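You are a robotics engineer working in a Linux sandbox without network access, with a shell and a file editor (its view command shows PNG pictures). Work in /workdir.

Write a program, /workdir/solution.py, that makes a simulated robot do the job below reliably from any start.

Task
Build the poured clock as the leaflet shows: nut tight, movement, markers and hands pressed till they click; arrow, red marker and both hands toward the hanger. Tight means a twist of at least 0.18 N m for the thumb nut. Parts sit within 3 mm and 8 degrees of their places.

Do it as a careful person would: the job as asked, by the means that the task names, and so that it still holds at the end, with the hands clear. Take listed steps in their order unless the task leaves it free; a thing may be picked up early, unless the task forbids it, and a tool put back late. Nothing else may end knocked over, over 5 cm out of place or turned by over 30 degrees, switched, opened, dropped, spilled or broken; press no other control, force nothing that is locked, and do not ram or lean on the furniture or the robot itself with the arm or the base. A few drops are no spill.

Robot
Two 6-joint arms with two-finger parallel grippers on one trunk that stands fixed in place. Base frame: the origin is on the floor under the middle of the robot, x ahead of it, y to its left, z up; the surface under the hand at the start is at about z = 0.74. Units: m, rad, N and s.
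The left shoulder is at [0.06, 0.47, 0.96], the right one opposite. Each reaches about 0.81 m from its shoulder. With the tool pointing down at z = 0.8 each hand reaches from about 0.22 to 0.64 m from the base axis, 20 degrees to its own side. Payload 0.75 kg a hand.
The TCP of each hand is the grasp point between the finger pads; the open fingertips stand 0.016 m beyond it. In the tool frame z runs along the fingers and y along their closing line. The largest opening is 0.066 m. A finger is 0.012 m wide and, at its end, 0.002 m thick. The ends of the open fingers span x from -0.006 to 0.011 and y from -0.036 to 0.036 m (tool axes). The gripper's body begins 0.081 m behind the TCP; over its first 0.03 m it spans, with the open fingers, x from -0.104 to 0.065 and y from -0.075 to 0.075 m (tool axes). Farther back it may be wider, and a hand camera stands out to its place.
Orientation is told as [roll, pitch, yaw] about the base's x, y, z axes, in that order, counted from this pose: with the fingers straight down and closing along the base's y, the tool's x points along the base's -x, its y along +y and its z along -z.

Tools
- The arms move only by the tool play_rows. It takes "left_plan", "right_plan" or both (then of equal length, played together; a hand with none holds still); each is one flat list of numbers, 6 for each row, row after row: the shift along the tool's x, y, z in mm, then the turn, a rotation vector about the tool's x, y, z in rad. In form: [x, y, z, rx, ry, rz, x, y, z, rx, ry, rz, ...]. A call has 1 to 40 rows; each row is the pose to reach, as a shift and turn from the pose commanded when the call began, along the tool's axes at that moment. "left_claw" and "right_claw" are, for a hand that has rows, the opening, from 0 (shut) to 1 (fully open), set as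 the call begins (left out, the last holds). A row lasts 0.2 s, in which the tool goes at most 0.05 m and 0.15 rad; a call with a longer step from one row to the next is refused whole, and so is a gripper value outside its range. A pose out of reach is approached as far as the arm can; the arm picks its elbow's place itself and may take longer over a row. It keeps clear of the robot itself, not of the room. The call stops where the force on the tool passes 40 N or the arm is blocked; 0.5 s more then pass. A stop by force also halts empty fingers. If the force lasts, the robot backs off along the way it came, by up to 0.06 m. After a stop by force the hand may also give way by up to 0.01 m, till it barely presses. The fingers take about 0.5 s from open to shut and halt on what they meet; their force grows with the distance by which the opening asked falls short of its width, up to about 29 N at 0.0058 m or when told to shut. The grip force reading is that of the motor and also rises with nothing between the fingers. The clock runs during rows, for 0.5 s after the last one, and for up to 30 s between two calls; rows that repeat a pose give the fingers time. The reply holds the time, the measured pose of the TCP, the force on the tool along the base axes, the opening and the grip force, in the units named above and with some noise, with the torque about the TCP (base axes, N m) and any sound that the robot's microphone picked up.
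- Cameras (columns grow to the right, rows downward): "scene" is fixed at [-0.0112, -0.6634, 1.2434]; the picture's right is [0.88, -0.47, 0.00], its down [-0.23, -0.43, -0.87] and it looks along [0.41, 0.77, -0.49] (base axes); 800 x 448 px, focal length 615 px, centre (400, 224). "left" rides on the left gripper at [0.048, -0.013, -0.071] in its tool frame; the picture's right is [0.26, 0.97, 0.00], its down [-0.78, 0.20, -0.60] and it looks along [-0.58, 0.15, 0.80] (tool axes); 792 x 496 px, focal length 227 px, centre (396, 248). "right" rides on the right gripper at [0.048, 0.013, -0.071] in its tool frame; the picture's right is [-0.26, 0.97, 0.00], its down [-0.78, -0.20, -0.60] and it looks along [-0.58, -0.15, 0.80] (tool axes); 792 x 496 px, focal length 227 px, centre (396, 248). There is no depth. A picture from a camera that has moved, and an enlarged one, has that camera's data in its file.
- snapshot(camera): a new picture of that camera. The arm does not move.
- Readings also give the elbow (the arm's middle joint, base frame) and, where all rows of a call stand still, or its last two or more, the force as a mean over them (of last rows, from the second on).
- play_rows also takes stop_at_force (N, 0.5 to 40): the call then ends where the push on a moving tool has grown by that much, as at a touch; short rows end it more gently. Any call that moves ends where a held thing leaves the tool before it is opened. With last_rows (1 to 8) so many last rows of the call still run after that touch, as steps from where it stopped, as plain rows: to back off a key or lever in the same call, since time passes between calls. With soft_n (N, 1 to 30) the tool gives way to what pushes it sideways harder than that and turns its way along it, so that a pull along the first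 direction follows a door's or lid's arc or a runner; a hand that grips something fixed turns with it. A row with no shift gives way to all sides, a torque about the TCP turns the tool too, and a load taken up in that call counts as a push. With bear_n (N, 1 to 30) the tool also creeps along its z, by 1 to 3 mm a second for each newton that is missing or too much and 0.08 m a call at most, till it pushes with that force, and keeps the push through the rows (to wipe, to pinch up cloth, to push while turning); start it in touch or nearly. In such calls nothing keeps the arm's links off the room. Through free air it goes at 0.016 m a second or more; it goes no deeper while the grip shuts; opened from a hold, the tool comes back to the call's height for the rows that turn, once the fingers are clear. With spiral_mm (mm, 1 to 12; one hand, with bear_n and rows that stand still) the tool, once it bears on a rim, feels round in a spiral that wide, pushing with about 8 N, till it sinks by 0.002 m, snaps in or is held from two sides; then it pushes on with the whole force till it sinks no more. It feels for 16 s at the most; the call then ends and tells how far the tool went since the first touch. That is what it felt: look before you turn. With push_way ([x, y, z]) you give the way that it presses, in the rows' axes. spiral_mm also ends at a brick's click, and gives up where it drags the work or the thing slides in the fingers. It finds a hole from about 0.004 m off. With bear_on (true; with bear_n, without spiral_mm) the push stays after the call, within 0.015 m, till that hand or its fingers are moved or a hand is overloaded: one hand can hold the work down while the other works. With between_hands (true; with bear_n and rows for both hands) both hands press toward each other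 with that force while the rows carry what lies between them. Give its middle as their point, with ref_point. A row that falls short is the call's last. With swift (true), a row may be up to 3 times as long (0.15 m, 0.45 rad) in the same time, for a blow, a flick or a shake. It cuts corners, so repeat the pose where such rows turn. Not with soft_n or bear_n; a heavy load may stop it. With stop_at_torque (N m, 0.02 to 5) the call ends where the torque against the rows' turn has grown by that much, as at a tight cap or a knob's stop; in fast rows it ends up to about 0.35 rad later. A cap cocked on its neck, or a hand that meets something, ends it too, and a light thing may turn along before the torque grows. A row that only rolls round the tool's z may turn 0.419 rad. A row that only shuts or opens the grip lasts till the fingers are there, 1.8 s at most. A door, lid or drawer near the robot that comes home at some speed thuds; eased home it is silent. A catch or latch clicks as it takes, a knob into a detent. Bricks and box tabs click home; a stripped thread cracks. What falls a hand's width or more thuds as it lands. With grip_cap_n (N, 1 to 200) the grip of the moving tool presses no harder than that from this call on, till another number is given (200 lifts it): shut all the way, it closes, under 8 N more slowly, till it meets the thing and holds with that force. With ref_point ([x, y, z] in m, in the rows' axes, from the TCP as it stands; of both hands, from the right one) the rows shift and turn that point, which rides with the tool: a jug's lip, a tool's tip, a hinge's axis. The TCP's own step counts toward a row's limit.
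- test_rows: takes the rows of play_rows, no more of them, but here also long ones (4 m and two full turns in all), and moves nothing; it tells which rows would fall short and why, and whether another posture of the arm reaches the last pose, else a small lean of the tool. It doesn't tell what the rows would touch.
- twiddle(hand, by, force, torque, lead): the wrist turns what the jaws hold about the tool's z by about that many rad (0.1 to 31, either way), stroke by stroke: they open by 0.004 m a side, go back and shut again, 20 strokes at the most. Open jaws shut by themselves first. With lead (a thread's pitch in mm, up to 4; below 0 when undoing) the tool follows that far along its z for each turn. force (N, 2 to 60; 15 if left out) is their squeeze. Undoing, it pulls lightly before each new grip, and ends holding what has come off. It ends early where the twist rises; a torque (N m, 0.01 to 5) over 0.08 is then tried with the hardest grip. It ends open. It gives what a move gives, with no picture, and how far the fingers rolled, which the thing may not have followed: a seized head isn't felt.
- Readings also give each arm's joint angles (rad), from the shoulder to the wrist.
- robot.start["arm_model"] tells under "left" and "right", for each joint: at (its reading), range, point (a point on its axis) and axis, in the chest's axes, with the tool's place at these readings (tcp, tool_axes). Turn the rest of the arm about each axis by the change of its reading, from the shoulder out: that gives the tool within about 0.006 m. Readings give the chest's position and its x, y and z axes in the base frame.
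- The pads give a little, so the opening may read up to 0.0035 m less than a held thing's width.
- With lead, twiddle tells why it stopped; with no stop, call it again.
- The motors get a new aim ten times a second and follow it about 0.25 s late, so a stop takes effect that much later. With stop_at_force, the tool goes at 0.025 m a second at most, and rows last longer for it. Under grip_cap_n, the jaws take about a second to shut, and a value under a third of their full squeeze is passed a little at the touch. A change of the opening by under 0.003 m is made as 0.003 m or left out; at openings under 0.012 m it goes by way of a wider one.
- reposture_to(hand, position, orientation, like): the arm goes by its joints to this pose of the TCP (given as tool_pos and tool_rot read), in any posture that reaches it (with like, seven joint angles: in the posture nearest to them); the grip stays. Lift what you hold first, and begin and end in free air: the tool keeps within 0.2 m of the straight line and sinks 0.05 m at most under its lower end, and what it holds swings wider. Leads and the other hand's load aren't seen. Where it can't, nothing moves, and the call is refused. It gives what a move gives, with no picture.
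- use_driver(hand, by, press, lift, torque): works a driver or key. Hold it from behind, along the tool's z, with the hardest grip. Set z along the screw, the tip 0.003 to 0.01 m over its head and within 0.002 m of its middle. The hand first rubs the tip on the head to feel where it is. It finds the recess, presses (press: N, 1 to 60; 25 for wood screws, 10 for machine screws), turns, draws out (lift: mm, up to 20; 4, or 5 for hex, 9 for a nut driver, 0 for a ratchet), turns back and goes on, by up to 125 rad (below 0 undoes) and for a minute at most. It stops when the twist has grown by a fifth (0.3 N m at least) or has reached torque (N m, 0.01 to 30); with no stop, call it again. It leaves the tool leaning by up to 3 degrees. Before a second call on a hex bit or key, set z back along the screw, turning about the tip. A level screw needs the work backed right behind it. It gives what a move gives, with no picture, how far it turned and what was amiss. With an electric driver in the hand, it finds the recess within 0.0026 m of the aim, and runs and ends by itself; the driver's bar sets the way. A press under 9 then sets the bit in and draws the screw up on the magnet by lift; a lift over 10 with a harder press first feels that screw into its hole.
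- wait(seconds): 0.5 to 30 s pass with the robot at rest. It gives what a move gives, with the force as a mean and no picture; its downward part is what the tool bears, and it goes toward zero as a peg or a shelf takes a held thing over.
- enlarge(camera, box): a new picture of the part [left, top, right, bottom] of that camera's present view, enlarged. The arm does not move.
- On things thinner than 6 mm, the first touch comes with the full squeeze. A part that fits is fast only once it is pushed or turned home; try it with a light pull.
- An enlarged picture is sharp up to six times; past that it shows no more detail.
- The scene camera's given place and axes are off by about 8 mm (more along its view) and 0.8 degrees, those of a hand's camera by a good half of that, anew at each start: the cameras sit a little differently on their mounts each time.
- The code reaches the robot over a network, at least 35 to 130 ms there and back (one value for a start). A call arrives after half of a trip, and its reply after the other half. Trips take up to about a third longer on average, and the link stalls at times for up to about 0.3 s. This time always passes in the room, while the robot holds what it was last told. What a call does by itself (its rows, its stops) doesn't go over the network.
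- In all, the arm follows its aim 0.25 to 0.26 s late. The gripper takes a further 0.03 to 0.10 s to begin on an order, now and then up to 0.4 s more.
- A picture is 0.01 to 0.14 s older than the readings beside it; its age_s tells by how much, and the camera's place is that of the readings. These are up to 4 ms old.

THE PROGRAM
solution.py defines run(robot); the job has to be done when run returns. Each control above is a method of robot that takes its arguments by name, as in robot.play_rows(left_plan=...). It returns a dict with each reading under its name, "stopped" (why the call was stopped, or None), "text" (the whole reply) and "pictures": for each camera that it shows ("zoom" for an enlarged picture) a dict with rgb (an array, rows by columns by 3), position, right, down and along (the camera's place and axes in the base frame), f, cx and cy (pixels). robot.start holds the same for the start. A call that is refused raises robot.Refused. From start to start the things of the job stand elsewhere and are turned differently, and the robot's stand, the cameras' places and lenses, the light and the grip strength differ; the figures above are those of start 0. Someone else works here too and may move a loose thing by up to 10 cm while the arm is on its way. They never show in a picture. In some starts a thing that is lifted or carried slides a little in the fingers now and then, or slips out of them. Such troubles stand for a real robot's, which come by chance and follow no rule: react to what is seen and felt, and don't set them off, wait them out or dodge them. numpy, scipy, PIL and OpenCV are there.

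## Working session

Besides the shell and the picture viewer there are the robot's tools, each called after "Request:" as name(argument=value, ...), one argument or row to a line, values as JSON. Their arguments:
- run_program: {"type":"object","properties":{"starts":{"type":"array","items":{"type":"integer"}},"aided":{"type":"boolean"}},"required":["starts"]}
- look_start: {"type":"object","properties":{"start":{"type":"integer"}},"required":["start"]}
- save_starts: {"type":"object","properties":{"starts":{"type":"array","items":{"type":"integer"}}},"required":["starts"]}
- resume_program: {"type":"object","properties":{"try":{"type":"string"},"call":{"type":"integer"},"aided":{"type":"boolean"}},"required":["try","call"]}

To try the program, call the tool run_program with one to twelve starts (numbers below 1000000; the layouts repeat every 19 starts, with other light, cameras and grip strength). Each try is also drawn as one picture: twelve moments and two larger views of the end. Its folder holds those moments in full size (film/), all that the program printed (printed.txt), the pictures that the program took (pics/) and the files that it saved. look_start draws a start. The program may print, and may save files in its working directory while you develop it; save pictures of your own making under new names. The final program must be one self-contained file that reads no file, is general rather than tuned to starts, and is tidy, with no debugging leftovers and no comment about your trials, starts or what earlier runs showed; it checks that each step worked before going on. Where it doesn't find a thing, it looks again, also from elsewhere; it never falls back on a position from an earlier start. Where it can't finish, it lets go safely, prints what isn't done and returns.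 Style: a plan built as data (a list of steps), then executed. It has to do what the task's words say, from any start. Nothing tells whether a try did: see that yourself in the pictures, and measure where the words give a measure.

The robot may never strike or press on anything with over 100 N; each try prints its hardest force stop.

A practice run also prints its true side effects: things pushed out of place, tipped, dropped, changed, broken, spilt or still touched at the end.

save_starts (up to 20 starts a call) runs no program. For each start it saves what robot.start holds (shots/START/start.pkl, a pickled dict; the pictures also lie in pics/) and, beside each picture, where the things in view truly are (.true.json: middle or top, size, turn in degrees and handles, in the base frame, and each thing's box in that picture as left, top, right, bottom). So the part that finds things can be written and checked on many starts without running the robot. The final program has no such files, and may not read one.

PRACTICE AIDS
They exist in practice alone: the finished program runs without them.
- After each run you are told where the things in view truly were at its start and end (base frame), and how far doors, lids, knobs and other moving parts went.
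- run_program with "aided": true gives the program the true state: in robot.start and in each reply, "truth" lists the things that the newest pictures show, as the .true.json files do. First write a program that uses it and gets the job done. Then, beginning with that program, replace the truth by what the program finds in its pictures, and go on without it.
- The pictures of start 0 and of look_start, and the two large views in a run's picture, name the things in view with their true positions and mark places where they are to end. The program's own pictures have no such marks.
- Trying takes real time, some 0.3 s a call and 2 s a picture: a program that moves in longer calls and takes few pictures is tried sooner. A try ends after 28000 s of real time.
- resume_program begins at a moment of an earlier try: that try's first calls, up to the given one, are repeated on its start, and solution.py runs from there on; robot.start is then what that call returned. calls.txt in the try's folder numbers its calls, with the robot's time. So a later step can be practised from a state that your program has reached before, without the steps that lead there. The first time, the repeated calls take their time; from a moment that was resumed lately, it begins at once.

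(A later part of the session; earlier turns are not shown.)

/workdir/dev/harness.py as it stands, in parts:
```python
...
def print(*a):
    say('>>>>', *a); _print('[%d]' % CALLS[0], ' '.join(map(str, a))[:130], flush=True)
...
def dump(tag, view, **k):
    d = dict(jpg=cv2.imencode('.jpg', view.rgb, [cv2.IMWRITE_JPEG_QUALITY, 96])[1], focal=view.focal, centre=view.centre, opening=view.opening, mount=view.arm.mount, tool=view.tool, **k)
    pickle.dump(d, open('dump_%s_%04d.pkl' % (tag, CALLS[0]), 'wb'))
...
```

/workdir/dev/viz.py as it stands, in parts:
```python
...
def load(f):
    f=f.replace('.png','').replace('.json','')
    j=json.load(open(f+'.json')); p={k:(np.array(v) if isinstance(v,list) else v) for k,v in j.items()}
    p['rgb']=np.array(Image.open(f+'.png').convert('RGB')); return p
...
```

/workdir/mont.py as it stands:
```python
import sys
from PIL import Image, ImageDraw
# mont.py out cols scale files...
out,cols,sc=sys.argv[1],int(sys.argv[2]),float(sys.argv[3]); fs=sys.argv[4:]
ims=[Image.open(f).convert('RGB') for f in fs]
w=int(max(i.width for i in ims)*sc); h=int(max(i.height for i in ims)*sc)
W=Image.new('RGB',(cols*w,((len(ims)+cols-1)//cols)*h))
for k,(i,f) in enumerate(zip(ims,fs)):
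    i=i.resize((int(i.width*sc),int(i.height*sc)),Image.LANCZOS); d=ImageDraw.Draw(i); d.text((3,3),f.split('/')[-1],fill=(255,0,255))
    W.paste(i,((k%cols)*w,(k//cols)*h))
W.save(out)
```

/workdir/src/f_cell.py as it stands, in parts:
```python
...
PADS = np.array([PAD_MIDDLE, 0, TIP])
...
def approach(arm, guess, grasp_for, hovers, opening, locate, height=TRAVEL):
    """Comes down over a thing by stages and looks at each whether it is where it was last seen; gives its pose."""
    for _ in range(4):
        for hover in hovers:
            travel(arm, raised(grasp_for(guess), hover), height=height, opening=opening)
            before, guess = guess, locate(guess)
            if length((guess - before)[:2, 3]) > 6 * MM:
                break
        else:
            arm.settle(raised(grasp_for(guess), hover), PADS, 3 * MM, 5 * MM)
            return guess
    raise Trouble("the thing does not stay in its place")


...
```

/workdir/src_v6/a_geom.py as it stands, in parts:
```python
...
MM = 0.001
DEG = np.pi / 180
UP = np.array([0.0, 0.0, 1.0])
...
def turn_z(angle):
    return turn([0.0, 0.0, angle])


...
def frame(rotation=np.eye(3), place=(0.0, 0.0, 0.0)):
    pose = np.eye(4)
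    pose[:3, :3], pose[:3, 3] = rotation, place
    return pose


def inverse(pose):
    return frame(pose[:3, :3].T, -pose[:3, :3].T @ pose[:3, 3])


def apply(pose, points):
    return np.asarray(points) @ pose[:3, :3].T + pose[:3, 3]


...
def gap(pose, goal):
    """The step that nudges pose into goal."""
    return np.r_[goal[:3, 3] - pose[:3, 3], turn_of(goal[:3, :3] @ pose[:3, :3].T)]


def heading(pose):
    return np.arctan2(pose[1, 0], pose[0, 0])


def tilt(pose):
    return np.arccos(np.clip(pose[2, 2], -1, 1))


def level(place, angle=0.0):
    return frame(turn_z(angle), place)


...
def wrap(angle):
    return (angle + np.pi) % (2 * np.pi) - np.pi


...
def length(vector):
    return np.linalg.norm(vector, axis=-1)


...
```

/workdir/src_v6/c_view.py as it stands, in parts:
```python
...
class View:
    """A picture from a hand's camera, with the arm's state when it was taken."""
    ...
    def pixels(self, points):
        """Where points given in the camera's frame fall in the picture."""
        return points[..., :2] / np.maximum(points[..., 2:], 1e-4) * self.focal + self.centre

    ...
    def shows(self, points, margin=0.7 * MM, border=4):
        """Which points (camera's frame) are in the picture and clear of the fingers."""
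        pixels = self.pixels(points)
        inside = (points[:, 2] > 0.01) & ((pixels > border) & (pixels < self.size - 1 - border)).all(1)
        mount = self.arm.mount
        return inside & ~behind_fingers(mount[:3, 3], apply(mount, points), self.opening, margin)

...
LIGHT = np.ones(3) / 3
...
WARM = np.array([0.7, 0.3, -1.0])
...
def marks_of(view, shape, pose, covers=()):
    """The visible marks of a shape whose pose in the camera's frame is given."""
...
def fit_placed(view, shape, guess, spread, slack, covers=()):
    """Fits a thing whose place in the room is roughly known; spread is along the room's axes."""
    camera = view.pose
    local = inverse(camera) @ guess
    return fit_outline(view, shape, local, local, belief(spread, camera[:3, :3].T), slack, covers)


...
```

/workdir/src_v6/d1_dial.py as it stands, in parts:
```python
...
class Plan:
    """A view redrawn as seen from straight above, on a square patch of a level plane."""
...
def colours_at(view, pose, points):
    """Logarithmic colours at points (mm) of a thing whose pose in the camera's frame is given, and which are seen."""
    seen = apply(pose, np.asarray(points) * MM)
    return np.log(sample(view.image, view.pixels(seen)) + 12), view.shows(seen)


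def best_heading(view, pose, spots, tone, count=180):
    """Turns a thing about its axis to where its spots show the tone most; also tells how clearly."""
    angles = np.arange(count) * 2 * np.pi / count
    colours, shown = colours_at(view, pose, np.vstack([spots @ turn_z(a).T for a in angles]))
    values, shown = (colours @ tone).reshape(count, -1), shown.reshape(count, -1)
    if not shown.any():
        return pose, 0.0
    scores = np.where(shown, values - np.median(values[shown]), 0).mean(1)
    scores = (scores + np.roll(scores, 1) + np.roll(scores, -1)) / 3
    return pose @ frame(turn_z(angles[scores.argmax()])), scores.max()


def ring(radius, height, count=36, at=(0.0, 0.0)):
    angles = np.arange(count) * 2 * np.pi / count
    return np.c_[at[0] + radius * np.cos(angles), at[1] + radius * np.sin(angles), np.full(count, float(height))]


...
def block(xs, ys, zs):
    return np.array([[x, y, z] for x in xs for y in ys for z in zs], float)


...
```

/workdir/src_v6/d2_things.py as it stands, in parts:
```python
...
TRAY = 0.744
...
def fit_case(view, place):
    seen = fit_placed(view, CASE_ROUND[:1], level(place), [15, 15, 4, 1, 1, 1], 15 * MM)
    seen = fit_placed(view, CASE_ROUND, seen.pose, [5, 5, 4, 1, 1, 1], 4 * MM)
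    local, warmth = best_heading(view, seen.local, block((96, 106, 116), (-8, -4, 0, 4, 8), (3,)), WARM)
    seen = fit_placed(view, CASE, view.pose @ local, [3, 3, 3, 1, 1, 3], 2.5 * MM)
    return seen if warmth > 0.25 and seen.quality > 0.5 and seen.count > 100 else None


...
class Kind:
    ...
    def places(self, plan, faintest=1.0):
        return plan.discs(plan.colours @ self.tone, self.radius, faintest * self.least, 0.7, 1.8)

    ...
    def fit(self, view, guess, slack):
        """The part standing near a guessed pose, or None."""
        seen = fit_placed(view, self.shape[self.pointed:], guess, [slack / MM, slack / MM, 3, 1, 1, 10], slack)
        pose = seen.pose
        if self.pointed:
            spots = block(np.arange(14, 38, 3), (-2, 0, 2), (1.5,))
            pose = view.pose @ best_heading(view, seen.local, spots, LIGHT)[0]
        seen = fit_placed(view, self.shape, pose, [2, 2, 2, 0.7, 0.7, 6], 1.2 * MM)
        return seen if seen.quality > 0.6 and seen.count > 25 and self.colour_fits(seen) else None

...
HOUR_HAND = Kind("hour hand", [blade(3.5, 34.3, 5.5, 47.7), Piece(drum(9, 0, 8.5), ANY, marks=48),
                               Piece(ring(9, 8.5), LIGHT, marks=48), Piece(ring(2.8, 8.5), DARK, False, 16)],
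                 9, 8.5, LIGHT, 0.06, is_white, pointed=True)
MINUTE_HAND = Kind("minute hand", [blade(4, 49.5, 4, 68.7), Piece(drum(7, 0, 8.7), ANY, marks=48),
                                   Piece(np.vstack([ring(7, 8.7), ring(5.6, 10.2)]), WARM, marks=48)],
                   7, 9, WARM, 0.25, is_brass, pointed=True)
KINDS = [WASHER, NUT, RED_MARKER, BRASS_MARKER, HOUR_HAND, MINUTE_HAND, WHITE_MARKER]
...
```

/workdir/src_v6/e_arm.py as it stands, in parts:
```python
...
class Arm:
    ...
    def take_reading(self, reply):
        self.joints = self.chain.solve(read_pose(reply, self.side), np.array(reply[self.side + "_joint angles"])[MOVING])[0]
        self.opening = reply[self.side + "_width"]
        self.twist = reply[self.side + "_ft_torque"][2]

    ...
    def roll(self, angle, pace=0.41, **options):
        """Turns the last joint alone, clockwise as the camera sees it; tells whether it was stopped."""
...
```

View /workdir/pics/m.png

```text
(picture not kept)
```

```bash
cd /workdir && sed -n '/^class View/,/^class Plan/p' src/c_view.py
```

```text
class View:
    """A picture from a hand's camera, with the arm's state when it was taken."""

    def __init__(self, picture, arm):
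        self.arm, self.opening, self.joints = arm, arm.opening, arm.joints
        self.rgb = np.ascontiguousarray(picture["rgb"])
        self.image = cv2.GaussianBlur(self.rgb.astype(np.float32), (0, 0), 0.7)
        self.focal = picture["f"]
        self.centre = np.array([picture["cx"], picture["cy"]]) - 0.5
        self.size = np.array(self.rgb.shape[1::-1])

    @property
    def tool(self):
        return self.arm.tool_at(self.joints)

    @property
    def pose(self):
        return self.tool @ self.arm.mount

    def softened(self, angle):
        """The picture blurred for sampling at steps of the given angle."""
        blur = 0.4 * angle * self.focal
        return cv2.GaussianBlur(self.image, (0, 0), np.sqrt(blur ** 2 - 0.49)) if blur > 0.9 else self.image

    def pixels(self, points):
        """Where points given in the camera's frame fall in the picture."""
        return points[..., :2] / np.maximum(points[..., 2:], 1e-4) * self.focal + self.centre

    def project(self, points):
        return self.pixels(apply(inverse(self.pose), points))

    def rays(self, pixels):
        flat = (np.asarray(pixels, float) - self.centre) / self.focal
        return np.concatenate([flat, np.ones_like(flat[..., :1])], -1)

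    def on_plane(self, pixels, height):
        pose = self.pose
        rays = self.rays(pixels) @ pose[:3, :3].T
        return pose[:3, 3] + rays * (height - pose[2, 3]) / np.minimum(rays[..., 2:], -1e-3)

    def shows(self, points, margin=0.7 * MM, border=4):
        """Which points (camera's frame) are in the picture and clear of the fingers."""
        pixels = self.pixels(points)
        inside = (points[:, 2] > 0.01) & ((pixels > border) & (pixels < self.size - 1 - border)).all(1)
        mount = self.arm.mount
        return inside & ~behind_fingers(mount[:3, 3], apply(mount, points), self.opening, margin)

    def scan(self, pixels, normals, reach):
        """Colours along the normals, and the offsets (pixels) they belong to."""
        offsets = np.arange(-np.ceil(reach) - 2, np.ceil(reach) + 2.1, 0.5)
        return offsets, sample(self.image, pixels[:, None] + offsets[None, :, None] * normals[:, None])

    def edges(self, pixels, normals, reach, tones):
        """Offset and strength of the likeliest edge along each normal.

        A tone is a colour direction in which the inside exceeds the outside; zero means any change."""
        offsets, plain = self.scan(pixels, normals, reach)
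        colours = np.log(plain + 25)
        change = colours[:, :-4] - colours[:, 4:]
        mean = change.mean(2, keepdims=True)
        free = np.sqrt(mean[..., 0] ** 2 + 2 * ((change - mean) ** 2).sum(2))
        strength = np.where(tones.any(1)[:, None], (change * tones[:, None]).sum(2), free)
        strength *= np.sqrt(np.exp(colours[:, 2:-2]).mean(2) / 150)
        offsets = offsets[2:-2]
        peak = (strength[:, 1:-1] >= strength[:, :-2]) & (strength[:, 1:-1] >= strength[:, 2:])
        merit = np.where(peak, np.sqrt(np.maximum(strength[:, 1:-1], 0)), 0)
        best = (merit * np.exp(-0.5 * (offsets[1:-1] / reach) ** 2)).argmax(1) + 1
        rows = np.arange(len(best))
        found = np.where(peak[rows, best - 1], strength[rows, best], 0)
        change = plain[:, :-4] - plain[:, 4:]
        steepness = (change * change[rows, best][:, None]).sum(2)
        for _ in range(2):
            best = np.clip(best + np.argmax([steepness[rows, best + k] for k in (-1, 0, 1)], 0) - 1, 1, len(offsets) - 2)
        before, at, after = (steepness[rows, best + k] for k in (-1, 0, 1))
        return offsets[best] + np.clip(0.25 * (before - after) / np.minimum(before - 2 * at + after, -1e-6), -0.25, 0.25), found


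ANY = np.zeros(3)
LIGHT = np.ones(3) / 3
DARK = -LIGHT
WARM = np.array([0.7, 0.3, -1.0])
RED = np.array([1.0, -0.5, -0.5])
COOL = np.array([-1.0, 0.3, 0.7])


class Piece:
    """A convex piece of a thing. A solid one hides the pieces listed before it."""

    def __init__(self, corners, tone=ANY, solid=True, marks=40, keep=None):
        self.corners = np.array(corners, float) * MM
        self.tone, self.solid, self.marks, self.keep = tone, solid, marks, keep

    def outline(self, view, pose):
        """Marks on the outline (thing's frame), their outward normals and the outline itself (picture)."""
        pixels = view.pixels(apply(pose, self.corners))
        order = cv2.convexHull(pixels.astype(np.float32), clockwise=False, returnPoints=False).ravel()
        loop, corners = pixels[order], self.corners[order]
        sides = np.roll(loop, -1, 0) - loop
        spans = np.maximum(length(sides), 1e-9)
        run = np.r_[0, np.cumsum(spans)]
        along = (np.arange(self.marks) + 0.5) / max(self.marks, 1) * run[-1]
        k = np.clip(np.searchsorted(run, along) - 1, 0, len(loop) - 1)
        share = ((along - run[k]) / spans[k])[:, None]
        points = corners[k] + share * (np.roll(corners, -1, 0) - corners)[k]
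        return points, np.c_[sides[k, 1], -sides[k, 0]] / spans[k, None], loop


def shaded(shape):
    """A shape whose white pieces need not be lighter than what is round them, as in the hand's shadow."""
    return [Piece(piece.corners / MM, ANY, piece.solid, piece.marks, piece.keep) if piece.tone is LIGHT else piece for piece in shape]


def outside_by(loop, pixels):
    """About how far the pixels lie outside a convex outline (negative inside)."""
    sides = np.roll(loop, -1, 0) - loop
    real = length(sides) > 1e-3
    normals = np.c_[sides[real, 1], -sides[real, 0]] / length(sides[real])[:, None]
    return ((pixels[:, None] - loop[real]) * normals).sum(2).max(1)


def marks_of(view, shape, pose, covers=()):
    """The visible marks of a shape whose pose in the camera's frame is given."""
    marks = []
    covers = [(loop, 2.0) for loop in covers]
    for piece in reversed(shape):
        points, normals, loop = piece.outline(view, pose)
        if len(points):
            seen = apply(pose, points)
            keep = view.shows(seen)
            if piece.keep:
                keep &= piece.keep(points / MM, inverse(pose)[:3, 3] / MM)
            for cover, margin in covers:
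                keep &= outside_by(cover, view.pixels(seen)) > margin
            marks.append((points[keep], normals[keep], np.tile(piece.tone, (keep.sum(), 1))))
        if piece.solid:
            covers.append((loop, 1.0))
    return [np.vstack(column) for column in zip(*marks)]


def loops_of(view, shape, pose):
    """The outlines of a thing's solid pieces, for use as covers."""
    return [piece.outline(view, pose)[2] for piece in shape if piece.solid]


def pixel_rates(view, pose, points):
    """How the points' pixels change with a nudge of the pose (camera's frame)."""
    seen = apply(pose, points)
    x, y, z = seen.T
    rates = view.focal / z[:, None, None] * np.stack([np.c_[z / z, 0 * z, -x / z], np.c_[0 * z, z / z, -y / z]], 1)
    return np.concatenate([rates, np.cross((seen - pose[:3, 3])[:, None], rates)], 2)


def belief(spread, axes=np.eye(3)):
    """Information matrix for standard deviations (mm, then degrees) along the given axes."""
    turned = in_axes(axes)
    return turned @ np.diag(1 / (np.array(spread) * np.repeat([MM, DEG], 3)) ** 2) @ turned.T


class Sighting:
    """A thing as found in a view: its pose in the camera's frame, how sure and how well it fits."""

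    def __init__(self, view, local, information, quality, count):
        self.view, self.local, self.information = view, local, information
        self.quality, self.count = quality, count

    @property
    def pose(self):
        return self.view.pose @ self.local

    def standing(self, height):
        """Its pose if it stands level at a known height: the picture tells its direction best."""
        eye, pose = self.view.pose[:3, 3], self.pose
        return level(eye + (pose[:3, 3] - eye) * (height - eye[2]) / (pose[2, 3] - eye[2]), heading(pose))

    @property
    def in_hand(self):
        return self.view.arm.mount @ self.local


def fit_outline(view, shape, start, expected, prior, slack, covers=()):
    """Moves a shape (camera's frame) till its outline lies on the picture's edges."""
    pose, data = start, np.zeros((6, 6))
    reach = max(slack * view.focal / max(start[2, 3], 0.03), 2.0)
    least = max(1.5, 0.25 * MM * view.focal / max(start[2, 3], 0.03))
    for last_round in range(-8, 1):
        points, normals, tones = marks_of(view, shape, pose, covers)
        if len(points) < 8:
            return Sighting(view, pose, data, 0.0, 0)
        pixels = view.pixels(apply(pose, points))
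        offsets, strength = view.edges(pixels, normals, reach, tones)
        found = pixels + offsets[:, None] * normals
        trust = np.clip((strength - 0.02) / 0.1, 0, 1)
        for _ in range(3):
            miss = ((found - view.pixels(apply(pose, points))) * normals).sum(1)
            rates = (pixel_rates(view, pose, points) * normals[:, :, None]).sum(1)
            weight = trust / (1 + (miss / (0.4 * reach)) ** 2) ** 2 / (0.5 * reach) ** 2
            data = rates.T @ (rates * weight[:, None])
            pose = nudged(pose, np.linalg.solve(data + prior, rates.T @ (weight * miss) + prior @ gap(pose, expected)))
        if reach <= least and last_round > -5:
            break
        reach = max(reach * 0.6, least)
    good = (np.abs(miss) < 0.6 * least) & (strength > 0.04)
    return Sighting(view, pose, data, good.mean(), int(good.sum()))


def fit_points(view, points, pixels, start, prior, blur):
    """The pose that puts the points on the pixels, its information matrix and which points agree."""
    pose = start
    for spread in blur * np.array([20, 10, 5, 2.5, 1.5, 1, 1]):
        miss = pixels - view.pixels(apply(pose, points))
        rates = pixel_rates(view, pose, points).reshape(-1, 6)
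        weight = np.repeat(1 / (1 + (length(miss) / (2 * spread)) ** 2) ** 2 / blur ** 2, 2)
        data = rates.T @ (rates * weight[:, None])
        pose = nudged(pose, np.linalg.solve(data + prior, rates.T @ (weight * miss.ravel()) + prior @ gap(pose, start)))
    return pose, data, length(miss) < 3 * blur


def fit_placed(view, shape, guess, spread, slack, covers=()):
    """Fits a thing whose place in the room is roughly known; spread is along the room's axes."""
    camera = view.pose
    local = inverse(camera) @ guess
    return fit_outline(view, shape, local, local, belief(spread, camera[:3, :3].T), slack, covers)


def finger_marks(opening, eye):
    """Points on the fingers' outlines (tool frame), their edges' directions, and points inside."""
    marks = []
    for side in (1, -1):
        near, far, outer = (np.array([x * MM, side * (opening / 2 + out * MM), TIP])
                            for x, out in ((7.7, 0), (-2.2, 0), (7.7, 1.6)))
        lines = [(outer, 0.03 * np.array([0.204, side * 0.427, -1]), 14), (near, outer - near, 2)]
        if side * (eye[1] - near[1]) > 0.099 * (TIP - eye[2]):
            lines.append((near, 0.03 * np.array([0.204, side * 0.099, -1]), 14))
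        else:
            lines += [(near, far - near, 8), (far, 0.03 * np.array([-0.359, side * 0.099, -1]), 14)]
        for start, span, count in lines:
            for share in (np.arange(count) + 0.7) / (count + 0.4):
                marks.append((start + share * span, span, (0.002, side * (opening / 2 + 0.005), 0)))
    return [np.array(column) for column in zip(*marks)]


def find_mount(view, nominal):
    """The camera's true pose on the gripper, from the outlines of the open fingers."""
    points, spans, inner = finger_marks(view.opening, nominal[:3, 3])

    def in_picture(pose):
        pixels = view.pixels(apply(pose, points))
        along = view.pixels(apply(pose, points + 0.01 * spans)) - pixels
        normals = np.c_[along[:, 1], -along[:, 0]] / length(along)[:, None]
        return pixels, normals * np.sign(((pixels - view.pixels(apply(pose, inner))) * normals).sum(1))[:, None]

    def contrast(pose):
        pixels, normals = in_picture(pose)
        return (sample(shade, pixels + 4 * normals) - sample(shade, pixels - 4 * normals)).sum()

    shade = cv2.GaussianBlur(np.clip(view.image.max(2), 70, 130), (0, 0), 1.5)
    expected = inverse(nominal)
    pose = max((inverse(shifted(nominal, shift)) for shift in np.mgrid[-14:15:2, -14:15:2, -16:17:4].reshape(3, -1).T * MM),
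               key=contrast)
    prior = belief([4, 4, 4, 0.3, 0.3, 0.3])
    for reach in (6, 4, 3, 2, 2):
        pixels, normals = in_picture(pose)
        offsets, strength = view.edges(pixels, normals, reach, np.tile(DARK, (len(pixels), 1)))
        found = pixels + offsets[:, None] * normals
        for _ in range(4):
            miss = ((found - view.pixels(apply(pose, points))) * normals).sum(1)
            rates = (pixel_rates(view, pose, points) * normals[:, :, None]).sum(1)
            weight = (strength > 0.15) / (1 + (miss / (0.25 * reach)) ** 2) ** 2 / (0.2 * reach) ** 2
            pose = nudged(pose, np.linalg.solve(rates.T @ (rates * weight[:, None]) + prior,
                                                rates.T @ (weight * miss) + prior @ gap(pose, expected)))
    return inverse(pose), ((np.abs(miss) < 0.6) & (strength > 0.15)).mean()
```

```bash
cd /workdir && cat > dev/r.py <<'E'
# offline replay: R = Run('037_start48'); cell = R.cell(step); view = R.view(call)
import glob, json, sys, time, re, pickle
from PIL import Image
exec(''.join(open(f).read() for f in sorted(glob.glob('/workdir/src/*.py'))))
np.set_printoptions(precision=4, suppress=True, linewidth=170)
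def mm(v): return np.round(np.asarray(v) / MM, 1)
def pp(p): return '%s h%.1f t%.1f' % (mm(p[:3, 3]), heading(p) / DEG, tilt(p) / DEG)
class _U(pickle.Unpickler):
    def persistent_load(s, i):
        if i in ('robot', 'link'): return None
        if i == 'sift': return cv2.SIFT_create(1500)
        if i[:2] == 'k:': return next(k for k in KINDS if k.name == i[2:])
        return globals()[i[2:]]
class Run:
    def __init__(s, name):
        s.dir = '/workdir/runs/' + name; s.log = pickle.load(open(s.dir + '/log.pkl', 'rb')); s.text = open(s.dir + '/log.txt').read()
        pics = [p for p in sorted(glob.glob(s.dir + '/pics/*.png'), key=lambda p: int(p.split('/')[-1].split('_')[0])) if '/000_' not in p]
        calls = [l for l in s.log if l[1] in ('snapshot', 'enlarge')]
        assert len(pics) == len(calls), (len(pics), len(calls))
        s.pics = {l[0]: (p, l[2]['camera']) for l, p in zip(calls, pics)}
        s.steps = {int(k): int(n) for n, k in re.findall(r'\[(\d+) \d+s\] ==== STEP (\d+)', s.text)}
    def cell(s, call):
        ck = max(f for f in glob.glob(s.dir + '/ck_*.pkl') if int(f[-8:-4]) < call)
        return _U(open(ck, 'rb')).load()[0]
    def view(s, call, cell=None):
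        s.c = cell = cell or s.cell(call); f, side = s.pics[call]; arm = getattr(cell, side)
        arm.take_reading([l for l in s.log if l[0] < call and side + '_tool_pos' in l[3]][-1][3])
        j = json.load(open(f[:-4] + '.json')); j['rgb'] = np.array(Image.open(f).convert('RGB'))
        return View(j, arm)
def draw(view, items, name):
    im = view.rgb.copy()
    for shape, local in items:
        P, N, _ = marks_of(view, shape, local)
        for u in view.pixels(apply(local, P)): cv2.circle(im, (int(u[0] * 8), int(u[1] * 8)), 7, (255, 0, 255), -1, cv2.LINE_AA, 3)
    cv2.imwrite(name, im[..., ::-1])
E
cat > dev/h1.py <<'E'
exec(open('/workdir/dev/r.py').read())
cases = []
for d in sorted(glob.glob('runs/037_start*')):
    R = Run(d[5:])
    if 21 not in R.steps: continue
    for call in R.pics:
        if call <= R.steps[21]: continue
        kind = HOUR_HAND if call <= R.steps[22] else MINUTE_HAND
        v = R.view(call)
        if v.opening < 0.02: continue
        tips = apply(v.tool, PADS)
        if tips[2] > 0.81: continue
        z = TRAY if tips[2] < 0.78 else 0.772
        plan = Plan(v, np.array([*tips[:2], z + 0.009]), 0.025, 1.25 * MM)
        for top in kind.places(plan)[:3]:
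            seen = fit_placed(v, kind.shape[1:], level(top - kind.height * UP), [4, 4, 3, 1, 1, 10], 4 * MM)
            if seen.quality > 0.55: cases.append((d[5:], call, kind.name, v, seen.local)); break
    # surveys
    for n in [int(n) for n in re.findall(r'\[(\d+) \d+s\]    survey', R.text)]:
        if n not in R.pics: continue
        v = R.view(n); c = R.cell(R.steps[21] + 1)
        for kind, pose in c.parts:
            if kind.pointed and v.shows(apply(inverse(v.pose), pose[None, :3, 3]), border=30)[0]:
                seen = fit_placed(v, kind.shape[1:], level(pose[:3, 3]), [4, 4, 3, 1, 1, 10], 4 * MM)
                if seen.quality > 0.55: cases.append((d[5:] + 's', n, kind.name, v, seen.local))
out = []
for name, call, kind, v, local in cases:
    out.append(dict(name=name, call=call, kind=kind, rgb=v.rgb, f=v.focal, c=v.centre, opening=v.opening, mount=v.arm.mount, tool=v.tool, local=local))
pickle.dump(out, open('/workdir/pics/hands.pkl', 'wb')); print(len(out))
E
python3 dev/h1.py
```

```text
85
```

```bash
cd /workdir && cat > dev/h2.py <<'E'
exec(open('/workdir/dev/r.py').read())
class FA:
    def __init__(s, d): s.mount, s.opening, s.joints, s.t = d['mount'], d['opening'], None, d['tool']
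    def tool_at(s, j): return s.t
def scores(view, pose, inner=2.5, outer=7, norm=8):
    angles = np.arange(180) * 2 * DEG
    spots = np.mgrid[13:38:2, -1:2:2, 1.5:2].reshape(3, -1).T
    (inside, shown), (outside, bare) = (colours_at(view, pose, np.vstack([spots * [1, w, 1] @ turn_z(a).T for a in angles])) for w in (inner, outer))
    seen = (shown & bare).reshape(180, -1)
    change = (np.clip(inside - outside, -0.3, 0.3).reshape(180, -1, 3) * seen[..., None]).sum(1) / np.sqrt(seen.sum(1, keepdims=True) + norm)
    mean = change.mean(1, keepdims=True)
    return angles, change, np.sqrt(mean[:, 0] ** 2 + 4 * ((change - mean) ** 2).sum(1)), seen.sum(1)
for d in pickle.load(open('/workdir/pics/hands.pkl', 'rb')):
    v = View(dict(rgb=d['rgb'], f=d['f'], cx=d['c'][0] + .5, cy=d['c'][1] + .5), FA(d))
    base = heading(v.pose @ d['local'])
    a, ch, s, n = scores(v, d['local']); k = s.argmax(); far = np.abs(wrap(a - a[k])) > 35 * DEG; near = (np.abs(wrap(a - a[k])) > 12 * DEG) & ~far
    old = heading(v.pose @ best_heading(v, d['local'], block(np.arange(14, 38, 3), (-2, 0, 2), (1.5,)), LIGHT)[0])
    print(d['name'][9:], d['call'], d['kind'][:4], 'old %4.0f new %4.0f' % (old / DEG, wrap(base + a[k]) / DEG), 's %.2f near %.2f far %.2f n%d' % (s[k], s[near].max(), s[far].max(), n[k]), np.round(ch[k], 2))
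E
python3 dev/h2.py | awk 'NR%1==0' | cut -c1-110
```

```text
40 883 hour old    3 new   -1 s 1.28 near 0.44 far 0.22 n26 [1.28 1.28 1.28]
40 906 minu old    1 new    1 s 1.30 near 0.48 far 0.23 n26 [1.32 1.3  1.27]
40s 429 hour old    1 new    1 s 1.34 near 0.41 far 0.17 n26 [1.34 1.34 1.34]
40s 429 minu old    0 new    0 s 1.34 near 0.49 far 0.15 n26 [1.34 1.34 1.34]
40s 451 hour old    2 new    0 s 1.34 near 0.41 far 0.13 n26 [1.34 1.34 1.33]
40s 451 minu old    1 new   -1 s 1.34 near 0.48 far 0.17 n26 [1.34 1.34 1.34]
40s 465 hour old    2 new   -0 s 1.33 near 0.38 far 0.16 n26 [1.34 1.34 1.33]
40s 465 minu old    1 new    1 s 1.34 near 0.49 far 0.10 n26 [1.34 1.34 1.34]
41 696 hour old    6 new    6 s 1.29 near 0.40 far 0.35 n26 [1.3  1.3  1.29]
41 713 minu old    6 new    4 s 1.06 near 0.39 far 0.42 n18 [1.06 1.06 1.06]
41s 282 hour old    4 new    4 s 1.34 near 0.42 far 0.16 n26 [1.34 1.34 1.34]
41s 282 minu old    4 new    4 s 1.34 near 0.47 far 0.15 n26 [1.34 1.34 1.34]
41s 303 hour old    4 new    2 s 1.33 near 0.39 far 0.14 n26 [1.34 1.34 1.33]
41s 303 minu old    4 new    4 s 1.34 near 0.44 far 0.12 n26 [1.34 1.34 1.34]
42 604 hour old    7 new    5 s 1.27 near 0.46 far 0.22 n26 [1.27 1.27 1.25]
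42 622 minu old    4 new    6 s 1.17 near 0.42 far 0.45 n21 [1.17 1.17 1.17]
42s 144 minu old    3 new    3 s 1.34 near 0.46 far 0.15 n26 [1.34 1.34 1.34]
42s 144 hour old    4 new    4 s 1.34 near 0.43 far 0.17 n26 [1.34 1.34 1.34]
42s 164 minu old    4 new    2 s 1.34 near 0.44 far 0.11 n26 [1.34 1.34 1.34]
42s 164 hour old    4 new    2 s 1.34 near 0.38 far 0.17 n26 [1.34 1.34 1.34]
42s 191 minu old    5 new    3 s 1.34 near 0.46 far 0.20 n26 [1.34 1.34 1.34]
42s 191 hour old    5 new    3 s 1.34 near 0.44 far 0.18 n26 [1.34 1.34 1.34]
42s 193 minu old    5 new    3 s 1.34 near 0.47 far 0.17 n26 [1.34 1.34 1.34]
42s 193 hour old    5 new    3 s 1.34 near 0.47 far 0.12 n26 [1.34 1.34 1.34]
43 562 hour old    1 new    1 s 1.32 near 0.42 far 0.26 n26 [1.33 1.32 1.31]
43 577 minu old    0 new    0 s 1.27 near 0.49 far 0.24 n24 [1.27 1.27 1.27]
43s 97 hour old   -2 new    0 s 1.34 near 0.42 far 0.18 n26 [1.34 1.34 1.34]
43s 97 minu old   -1 new   -1 s 1.34 near 0.46 far 0.17 n26 [1.34 1.34 1.34]
43s 118 hour old    1 new   -1 s 1.33 near 0.37 far 0.16 n26 [1.34 1.34 1.3 ]
43s 118 minu old   -1 new   -1 s 1.34 near 0.45 far 0.11 n26 [1.34 1.34 1.34]
43s 380 hour old    1 new   -1 s 1.34 near 0.43 far 0.19 n26 [1.34 1.34 1.34]
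43s 380 minu old    0 new    0 s 1.34 near 0.47 far 0.13 n26 [1.34 1.34 1.34]
45 512 hour old    2 new   -2 s 1.25 near 0.44 far 0.28 n26 [1.26 1.25 1.24]
45 532 minu old   -2 new   -2 s 1.33 near 0.42 far 0.59 n26 [1.34 1.34 1.31]
45s 99 hour old    1 new   -1 s 1.34 near 0.41 far 0.16 n26 [1.34 1.34 1.34]
45s 99 minu old   -1 new   -1 s 1.34 near 0.46 far 0.13 n26 [1.34 1.34 1.34]
45s 120 hour old    2 new   -2 s 1.31 near 0.37 far 0.15 n26 [1.34 1.33 1.19]
45s 120 minu old   -1 new   -1 s 1.34 near 0.44 far 0.12 n26 [1.34 1.34 1.34]
46 602 hour old   -4 new   -2 s 0.99 near 0.27 far 0.21 n19 [0.99 0.99 0.99]
46 604 hour old    0 new   -4 s 1.21 near 0.31 far 0.21 n25 [1.21 1.21 1.21]
46 680 minu old   -4 new   -6 s 1.04 near 0.55 far 0.35 n26 [1.1  0.98 0.93]
46 691 minu old   23 new -145 s 1.51 near 0.76 far 1.33 n23 [-0.83 -0.61  0.15]
46s 116 minu old   -5 new   -5 s 1.34 near 0.43 far 0.15 n26 [1.34 1.34 1.34]
46s 116 hour old   -4 new   -4 s 1.34 near 0.40 far 0.16 n26 [1.34 1.34 1.34]
46s 138 minu old   -4 new   -4 s 1.32 near 0.41 far 0.10 n26 [1.34 1.34 1.27]
46s 138 hour old   -3 new   -5 s 1.30 near 0.38 far 0.14 n26 [1.34 1.31 1.1 ]
46s 537 minu old   -3 new   -5 s 1.34 near 0.44 far 0.17 n26 [1.34 1.34 1.33]
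46s 537 hour old   -5 new   -3 s 1.23 near 0.37 far 0.15 n26 [1.29 1.2  1.09]
47 530 hour old    4 new   -0 s 1.33 near 0.47 far 0.24 n26 [1.34 1.34 1.3 ]
47 546 minu old    1 new    3 s 1.34 near 0.48 far 0.22 n26 [1.34 1.34 1.33]
47s 107 hour old    2 new    0 s 1.34 near 0.43 far 0.16 n26 [1.34 1.34 1.34]
47s 107 minu old    2 new   -0 s 1.34 near 0.46 far 0.18 n26 [1.34 1.34 1.34]
47s 128 hour old    1 new    3 s 1.08 near 0.31 far 0.13 n26 [1.11 0.99 1.08]
47s 128 minu old    1 new    1 s 1.34 near 0.44 far 0.14 n26 [1.34 1.34 1.34]
48 553 hour old  152 new   -2 s 1.33 near 0.51 far 0.49 n26 [1.34 1.33 1.31]
48 570 minu old  154 new   -2 s 1.30 near 0.59 far 0.44 n26 [1.33 1.3  1.24]
48 582 minu old   62 new    2 s 0.80 near 0.34 far 0.21 n12 [0.8  0.8  0.77]
48 594 minu old  101 new   -3 s 0.62 near 0.28 far 0.28 n9 [0.63 0.62 0.58]
48s 94 hour old   -0 new   -0 s 1.25 near 0.31 far 0.14 n26 [1.21 1.22 1.31]
48s 94 minu old    0 new    0 s 1.32 near 0.41 far 0.14 n26 [1.32 1.31 1.33]
48s 118 hour old    1 new   -1 s 1.31 near 0.37 far 0.15 n26 [1.29 1.3  1.33]
48s 118 minu old   -1 new   -1 s 1.34 near 0.46 far 0.13 n26 [1.34 1.34 1.34]
48s 580 minu old   -1 new   -1 s 1.34 near 0.42 far 0.13 n26 [1.34 1.34 1.34]
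48s 592 minu old   -1 new   -1 s 1.34 near 0.44 far 0.12 n26 [1.34 1.34 1.34]
49 573 hour old   -3 new   -7 s 1.34 near 0.40 far 0.25 n26 [1.34 1.34 1.34]
49 599 minu old   -6 new   -6 s 1.34 near 0.55 far 0.35 n26 [1.34 1.34 1.34]
49s 100 hour old   -5 new   -5 s 1.33 near 0.40 far 0.15 n26 [1.33 1.32 1.34]
49s 100 minu old   -6 new   -6 s 1.34 near 0.46 far 0.18 n26 [1.34 1.34 1.34]
49s 122 hour old   -5 new   -5 s 1.00 near 0.29 far 0.11 n26 [0.87 0.86 1.08]
49s 122 minu old   -5 new   -5 s 1.17 near 0.37 far 0.10 n26 [1.1  1.07 1.24]
49s 546 hour old   -4 new   -4 s 1.28 near 0.40 far 0.17 n26 [1.26 1.24 1.32]
49s 546 minu old   -5 new   -5 s 1.34 near 0.49 far 0.16 n26 [1.34 1.34 1.34]
50 496 hour old    8 new    4 s 1.27 near 0.32 far 0.22 n26 [1.28 1.27 1.26]
50 514 minu old    5 new    5 s 1.10 near 0.36 far 0.44 n19 [1.1 1.1 1.1]
50s 103 hour old    7 new    5 s 1.34 near 0.44 far 0.18 n26 [1.34 1.34 1.34]
50s 103 minu old    7 new    7 s 1.34 near 0.47 far 0.14 n26 [1.34 1.34 1.34]
50s 123 hour old    8 new    6 s 1.34 near 0.40 far 0.15 n26 [1.34 1.34 1.34]
50s 123 minu old    6 new    6 s 1.34 near 0.43 far 0.11 n26 [1.34 1.34 1.34]
51 607 hour old   -0 new    4 s 1.34 near 0.52 far 0.28 n26 [1.34 1.34 1.34]
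51 628 minu old    3 new    3 s 1.34 near 0.53 far 0.22 n26 [1.34 1.34 1.34]
51s 93 minu old    3 new    3 s 1.34 near 0.46 far 0.14 n26 [1.34 1.34 1.34]
51s 93 hour old    3 new    3 s 1.34 near 0.43 far 0.16 n26 [1.34 1.34 1.34]
51s 111 hour old    4 new    2 s 1.34 near 0.40 far 0.15 n26 [1.34 1.34 1.34]
51s 423 minu old    3 new    3 s 1.34 near 0.46 far 0.14 n26 [1.34 1.34 1.34]
51s 423 hour old    4 new    2 s 1.34 near 0.48 far 0.18 n26 [1.34 1.34 1.34]
```

```bash
cd /workdir && python3 - <<'E'
exec(open('/workdir/dev/r.py').read())
R=Run('037_start48'); print(R.pics[570], R.pics[553])
im=np.array(Image.open(R.pics[570][0]).convert('RGB'))
for y in (330,400,460): print(y,[tuple(int(c) for c in im[y,x]) for x in range(340,500,20)])
E
python3 mont.py pics/m.png 2 1.0 runs/037_start48/pics/602_zoom.png runs/037_start48/pics/620_zoom.png
```

```text
('/workdir/runs/037_start48/pics/620_zoom.png', 'right') ('/workdir/runs/037_start48/pics/602_zoom.png', 'right')
330 [(119, 119, 115), (117, 118, 114), (105, 107, 101), (161, 154, 137), (148, 142, 124), (80, 78, 73), (91, 93, 88), (67, 66, 57)]
400 [(124, 126, 117), (121, 121, 115), (108, 107, 103), (175, 167, 151), (160, 154, 137), (86, 83, 81), (92, 91, 86), (94, 92, 88)]
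460 [(122, 124, 118), (116, 114, 112), (104, 104, 99), (78, 78, 72), (169, 157, 142), (125, 119, 108), (93, 95, 89), (108, 105, 99)]
```

View /workdir/pics/m.png

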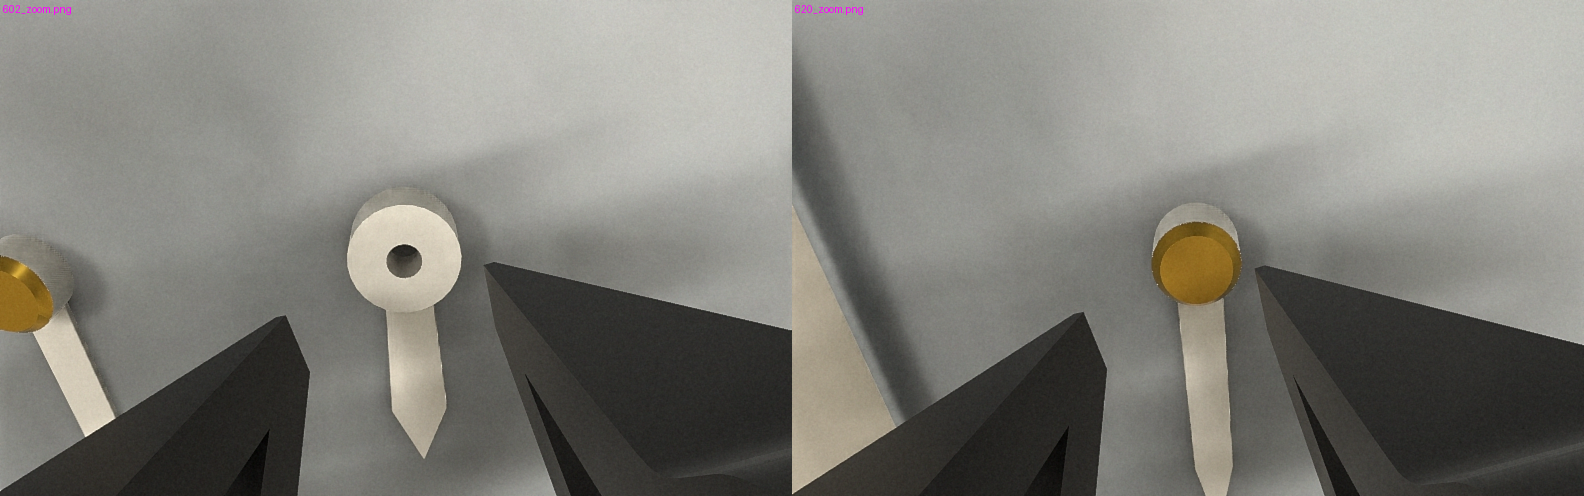

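```bash
cd /workdir && python3 - <<'E'
p='src/d1_dial.py'; s=open(p).read()
a=s.index('def best_heading('); b=s.index('def ring(')
s=s[:a]+'''def best_heading(view, pose, strip, wider, tone):
    """Turns a thing about its axis to where a strip of it shows the tone more than the ground beside it; also tells how clearly."""
    angles = np.arange(180) * 2 * DEG
    (inside, shown), (outside, bare) = (colours_at(view, pose, np.vstack([spots @ turn_z(angle).T for angle in angles]))
                                        for spots in (strip, strip * [1, wider, 1]))
    seen = (shown & bare).reshape(len(angles), -1)
    scores = (np.clip((inside - outside) @ tone, -0.3, 0.3).reshape(seen.shape) * seen).sum(1) / np.sqrt(seen.sum(1) + 8)
    scores = (scores + np.roll(scores, 1) + np.roll(scores, -1)) / 3
    return pose @ frame(turn_z(angles[scores.argmax()])), scores.max()


'''+s[b:]
open(p,'w').write(s)
p='src/d2_things.py'; s=open(p).read()
s=s.replace("best_heading(view, seen.local, block((96, 106, 116), (-8, -4, 0, 4, 8), (3,)), WARM)","best_heading(view, seen.local, block(np.arange(86, 121, 3), (-7.5, 7.5), (3,)), 2.0, WARM)")
s=s.replace("warmth > 0.25","warmth > 0.4")
s=s.replace('''            spots = block(np.arange(14, 38, 3), (-2, 0, 2), (1.5,))
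            pose = view.pose @ best_heading(view, seen.local, spots, LIGHT)[0]
''','''            pose = view.pose @ best_heading(view, seen.local, block(np.arange(13, 38, 2), (-2.5, 2.5), (1.5,)), 2.8, LIGHT)[0]
''')
open(p,'w').write(s)
p='src/f_cell.py'; s=open(p).read()
s=s.replace("            if length((guess - before)[:2, 3]) > 6 * MM:\n","            if length(gap(before, guess)[:2]) > 6 * MM or abs(gap(before, guess)[5]) > 8 * DEG:\n")
open(p,'w').write(s)
E
grep -n "best_heading" src/*.py
cat > dev/h3.py <<'E'
exec(open('/workdir/dev/r.py').read())
class FA:
    def __init__(s, d): s.mount, s.opening, s.joints, s.t = d['mount'], d['opening'], None, d['tool']
    def tool_at(s, j): return s.t
_b = best_heading; S = []
def best_heading(*a): r = _b(*a); S.append(r[1]); return r
last = None
for d in pickle.load(open('/workdir/pics/hands.pkl', 'rb')):
    v = View(dict(rgb=d['rgb'], f=d['f'], cx=d['c'][0] + .5, cy=d['c'][1] + .5), FA(d))
    kind = HOUR_HAND if 'hour' in d['kind'] else MINUTE_HAND
    seen = kind.fit(v, level((v.pose @ d['local'])[:3, 3]), 4 * MM)
    if d['name'][9:11] != last: print(); print(d['name'][9:11], end=' '); last = d['name'][9:11]
    print('%s%s' % (d['kind'][0], 's' * d['name'].endswith('s')), seen and '%.1f(%.1f)' % (heading(seen.pose) / DEG, S[-1]), end=' ')
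print()
for d in sorted(glob.glob('runs/037_start*')):
    R = Run(d[5:]); print(d[-2:], end=' ')
    for n, x, y, z, h in re.findall(r'\[(\d+) \d+s\]    fit_case \[ *([-\d.]+) +([-\d.]+) +([-\d.]+) *\] h([-\d.]+)', R.text):
        v = R.view(int(n)); seen = fit_case(v, np.array([float(x), float(y), 740]) * MM)
        print('old', h, 'new', seen and '%.1f q%.2f' % (heading(seen.pose) / DEG, seen.quality), 'w%.2f' % S[-1], end=' | ')
    print()
E
python3 dev/h3.py
```

```text
src/d1_dial.py:45:def best_heading(view, pose, strip, wider, tone):
src/d1_dial.py:95:    local, redness = best_heading(view, seen.local, ring(3.6, 0, 12, PINS[0] / MM), RED, 360)
src/d2_things.py:55:    local, warmth = best_heading(view, seen.local, block(np.arange(86, 121, 3), (-7.5, 7.5), (3,)), 2.0, WARM)
src/d2_things.py:112:            pose = view.pose @ best_heading(view, seen.local, block(np.arange(13, 38, 2), (-2.5, 2.5), (1.5,)), 2.8, LIGHT)[0]

40 h 0.6(1.3) m 0.6(1.2) hs 0.5(1.3) ms 0.5(1.3) hs 0.5(1.3) ms 0.6(1.3) hs 0.4(1.3) ms 0.4(1.3) 
41 h 3.6(1.3) m 3.4(1.0) hs 3.5(1.3) ms 3.5(1.3) hs 3.5(1.3) ms 3.5(1.3) 
42 h 3.6(1.3) m 3.7(1.1) ms 3.5(1.3) hs 3.5(1.3) ms 3.5(1.3) hs 3.6(1.3) ms 3.5(1.3) hs 3.6(1.3) ms 3.9(1.3) hs 3.8(1.3) 
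43 h -0.0(1.3) m 0.0(1.2) hs -0.2(1.3) ms -0.2(1.3) hs -0.1(1.3) ms -0.2(1.3) hs -0.2(1.3) ms -0.5(1.3) 
45 h -0.6(1.2) m -0.4(1.3) hs -0.7(1.3) ms -0.9(1.3) hs -0.7(1.3) ms -0.7(1.3) 
46 h -2.2(1.0) h -2.2(1.2) m -4.0(0.9) m 24.6(1.3) ms -3.9(1.3) hs -3.7(1.3) ms -3.8(1.3) hs -3.7(1.3) ms -3.6(1.3) hs -3.8(1.2) 
47 h 1.1(1.3) m 1.1(1.3) hs 0.9(1.3) ms 0.8(1.3) hs 1.1(1.0) ms 1.1(1.3) 
48 h -0.3(1.3) m -0.2(1.2) m -0.5(0.8) m -0.2(0.5) hs -0.4(1.2) ms -0.4(1.3) hs -0.6(1.3) ms -0.5(1.3) ms -0.5(1.3) ms -0.4(1.3) 
49 h -5.7(1.3) m -5.7(1.3) hs -5.7(1.3) ms -5.7(1.3) hs -5.8(0.9) ms -5.8(1.1) hs -5.6(1.2) ms -6.2(1.3) 
50 h 6.8(1.3) m 6.5(1.1) hs 6.5(1.3) ms 6.6(1.3) hs 6.7(1.3) ms 6.8(1.3) 
51 h 3.3(1.3) m 3.4(1.3) ms 3.1(1.3) hs 3.1(1.3) hs 3.4(1.3) ms 3.0(1.3) hs 3.2(1.3) 
40 old -68.9 new -68.9 q0.98 w0.92 | old 22.0 new 22.0 q0.70 w1.14 | 
41 old -133.6 new -133.6 q0.97 w1.14 | 
42 old -76.4 new -76.4 q0.98 w0.95 | 
43 old 35.3 new 35.3 q0.99 w1.01 | old 18.9 new 18.9 q0.97 w0.96 | 
44 old 141.8 new 141.9 q0.94 w1.02 | 
45 old 36.8 new 36.8 q0.99 w0.95 | old 29.0 new 29.0 q0.98 w0.91 | 
46 old 57.4 new 57.4 q0.98 w1.14 | 
47 old -23.1 new -23.1 q0.98 w0.97 | 
48 old 106.9 new 107.0 q0.95 w0.93 | 
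49 old 171.7 new 171.7 q0.90 w0.93 | 
50 old 160.9 new 160.6 q0.89 w0.90 | old 26.9 new 26.9 q0.98 w0.96 | 
51 old -16.8 new -16.8 q0.98 w1.00 | 
```

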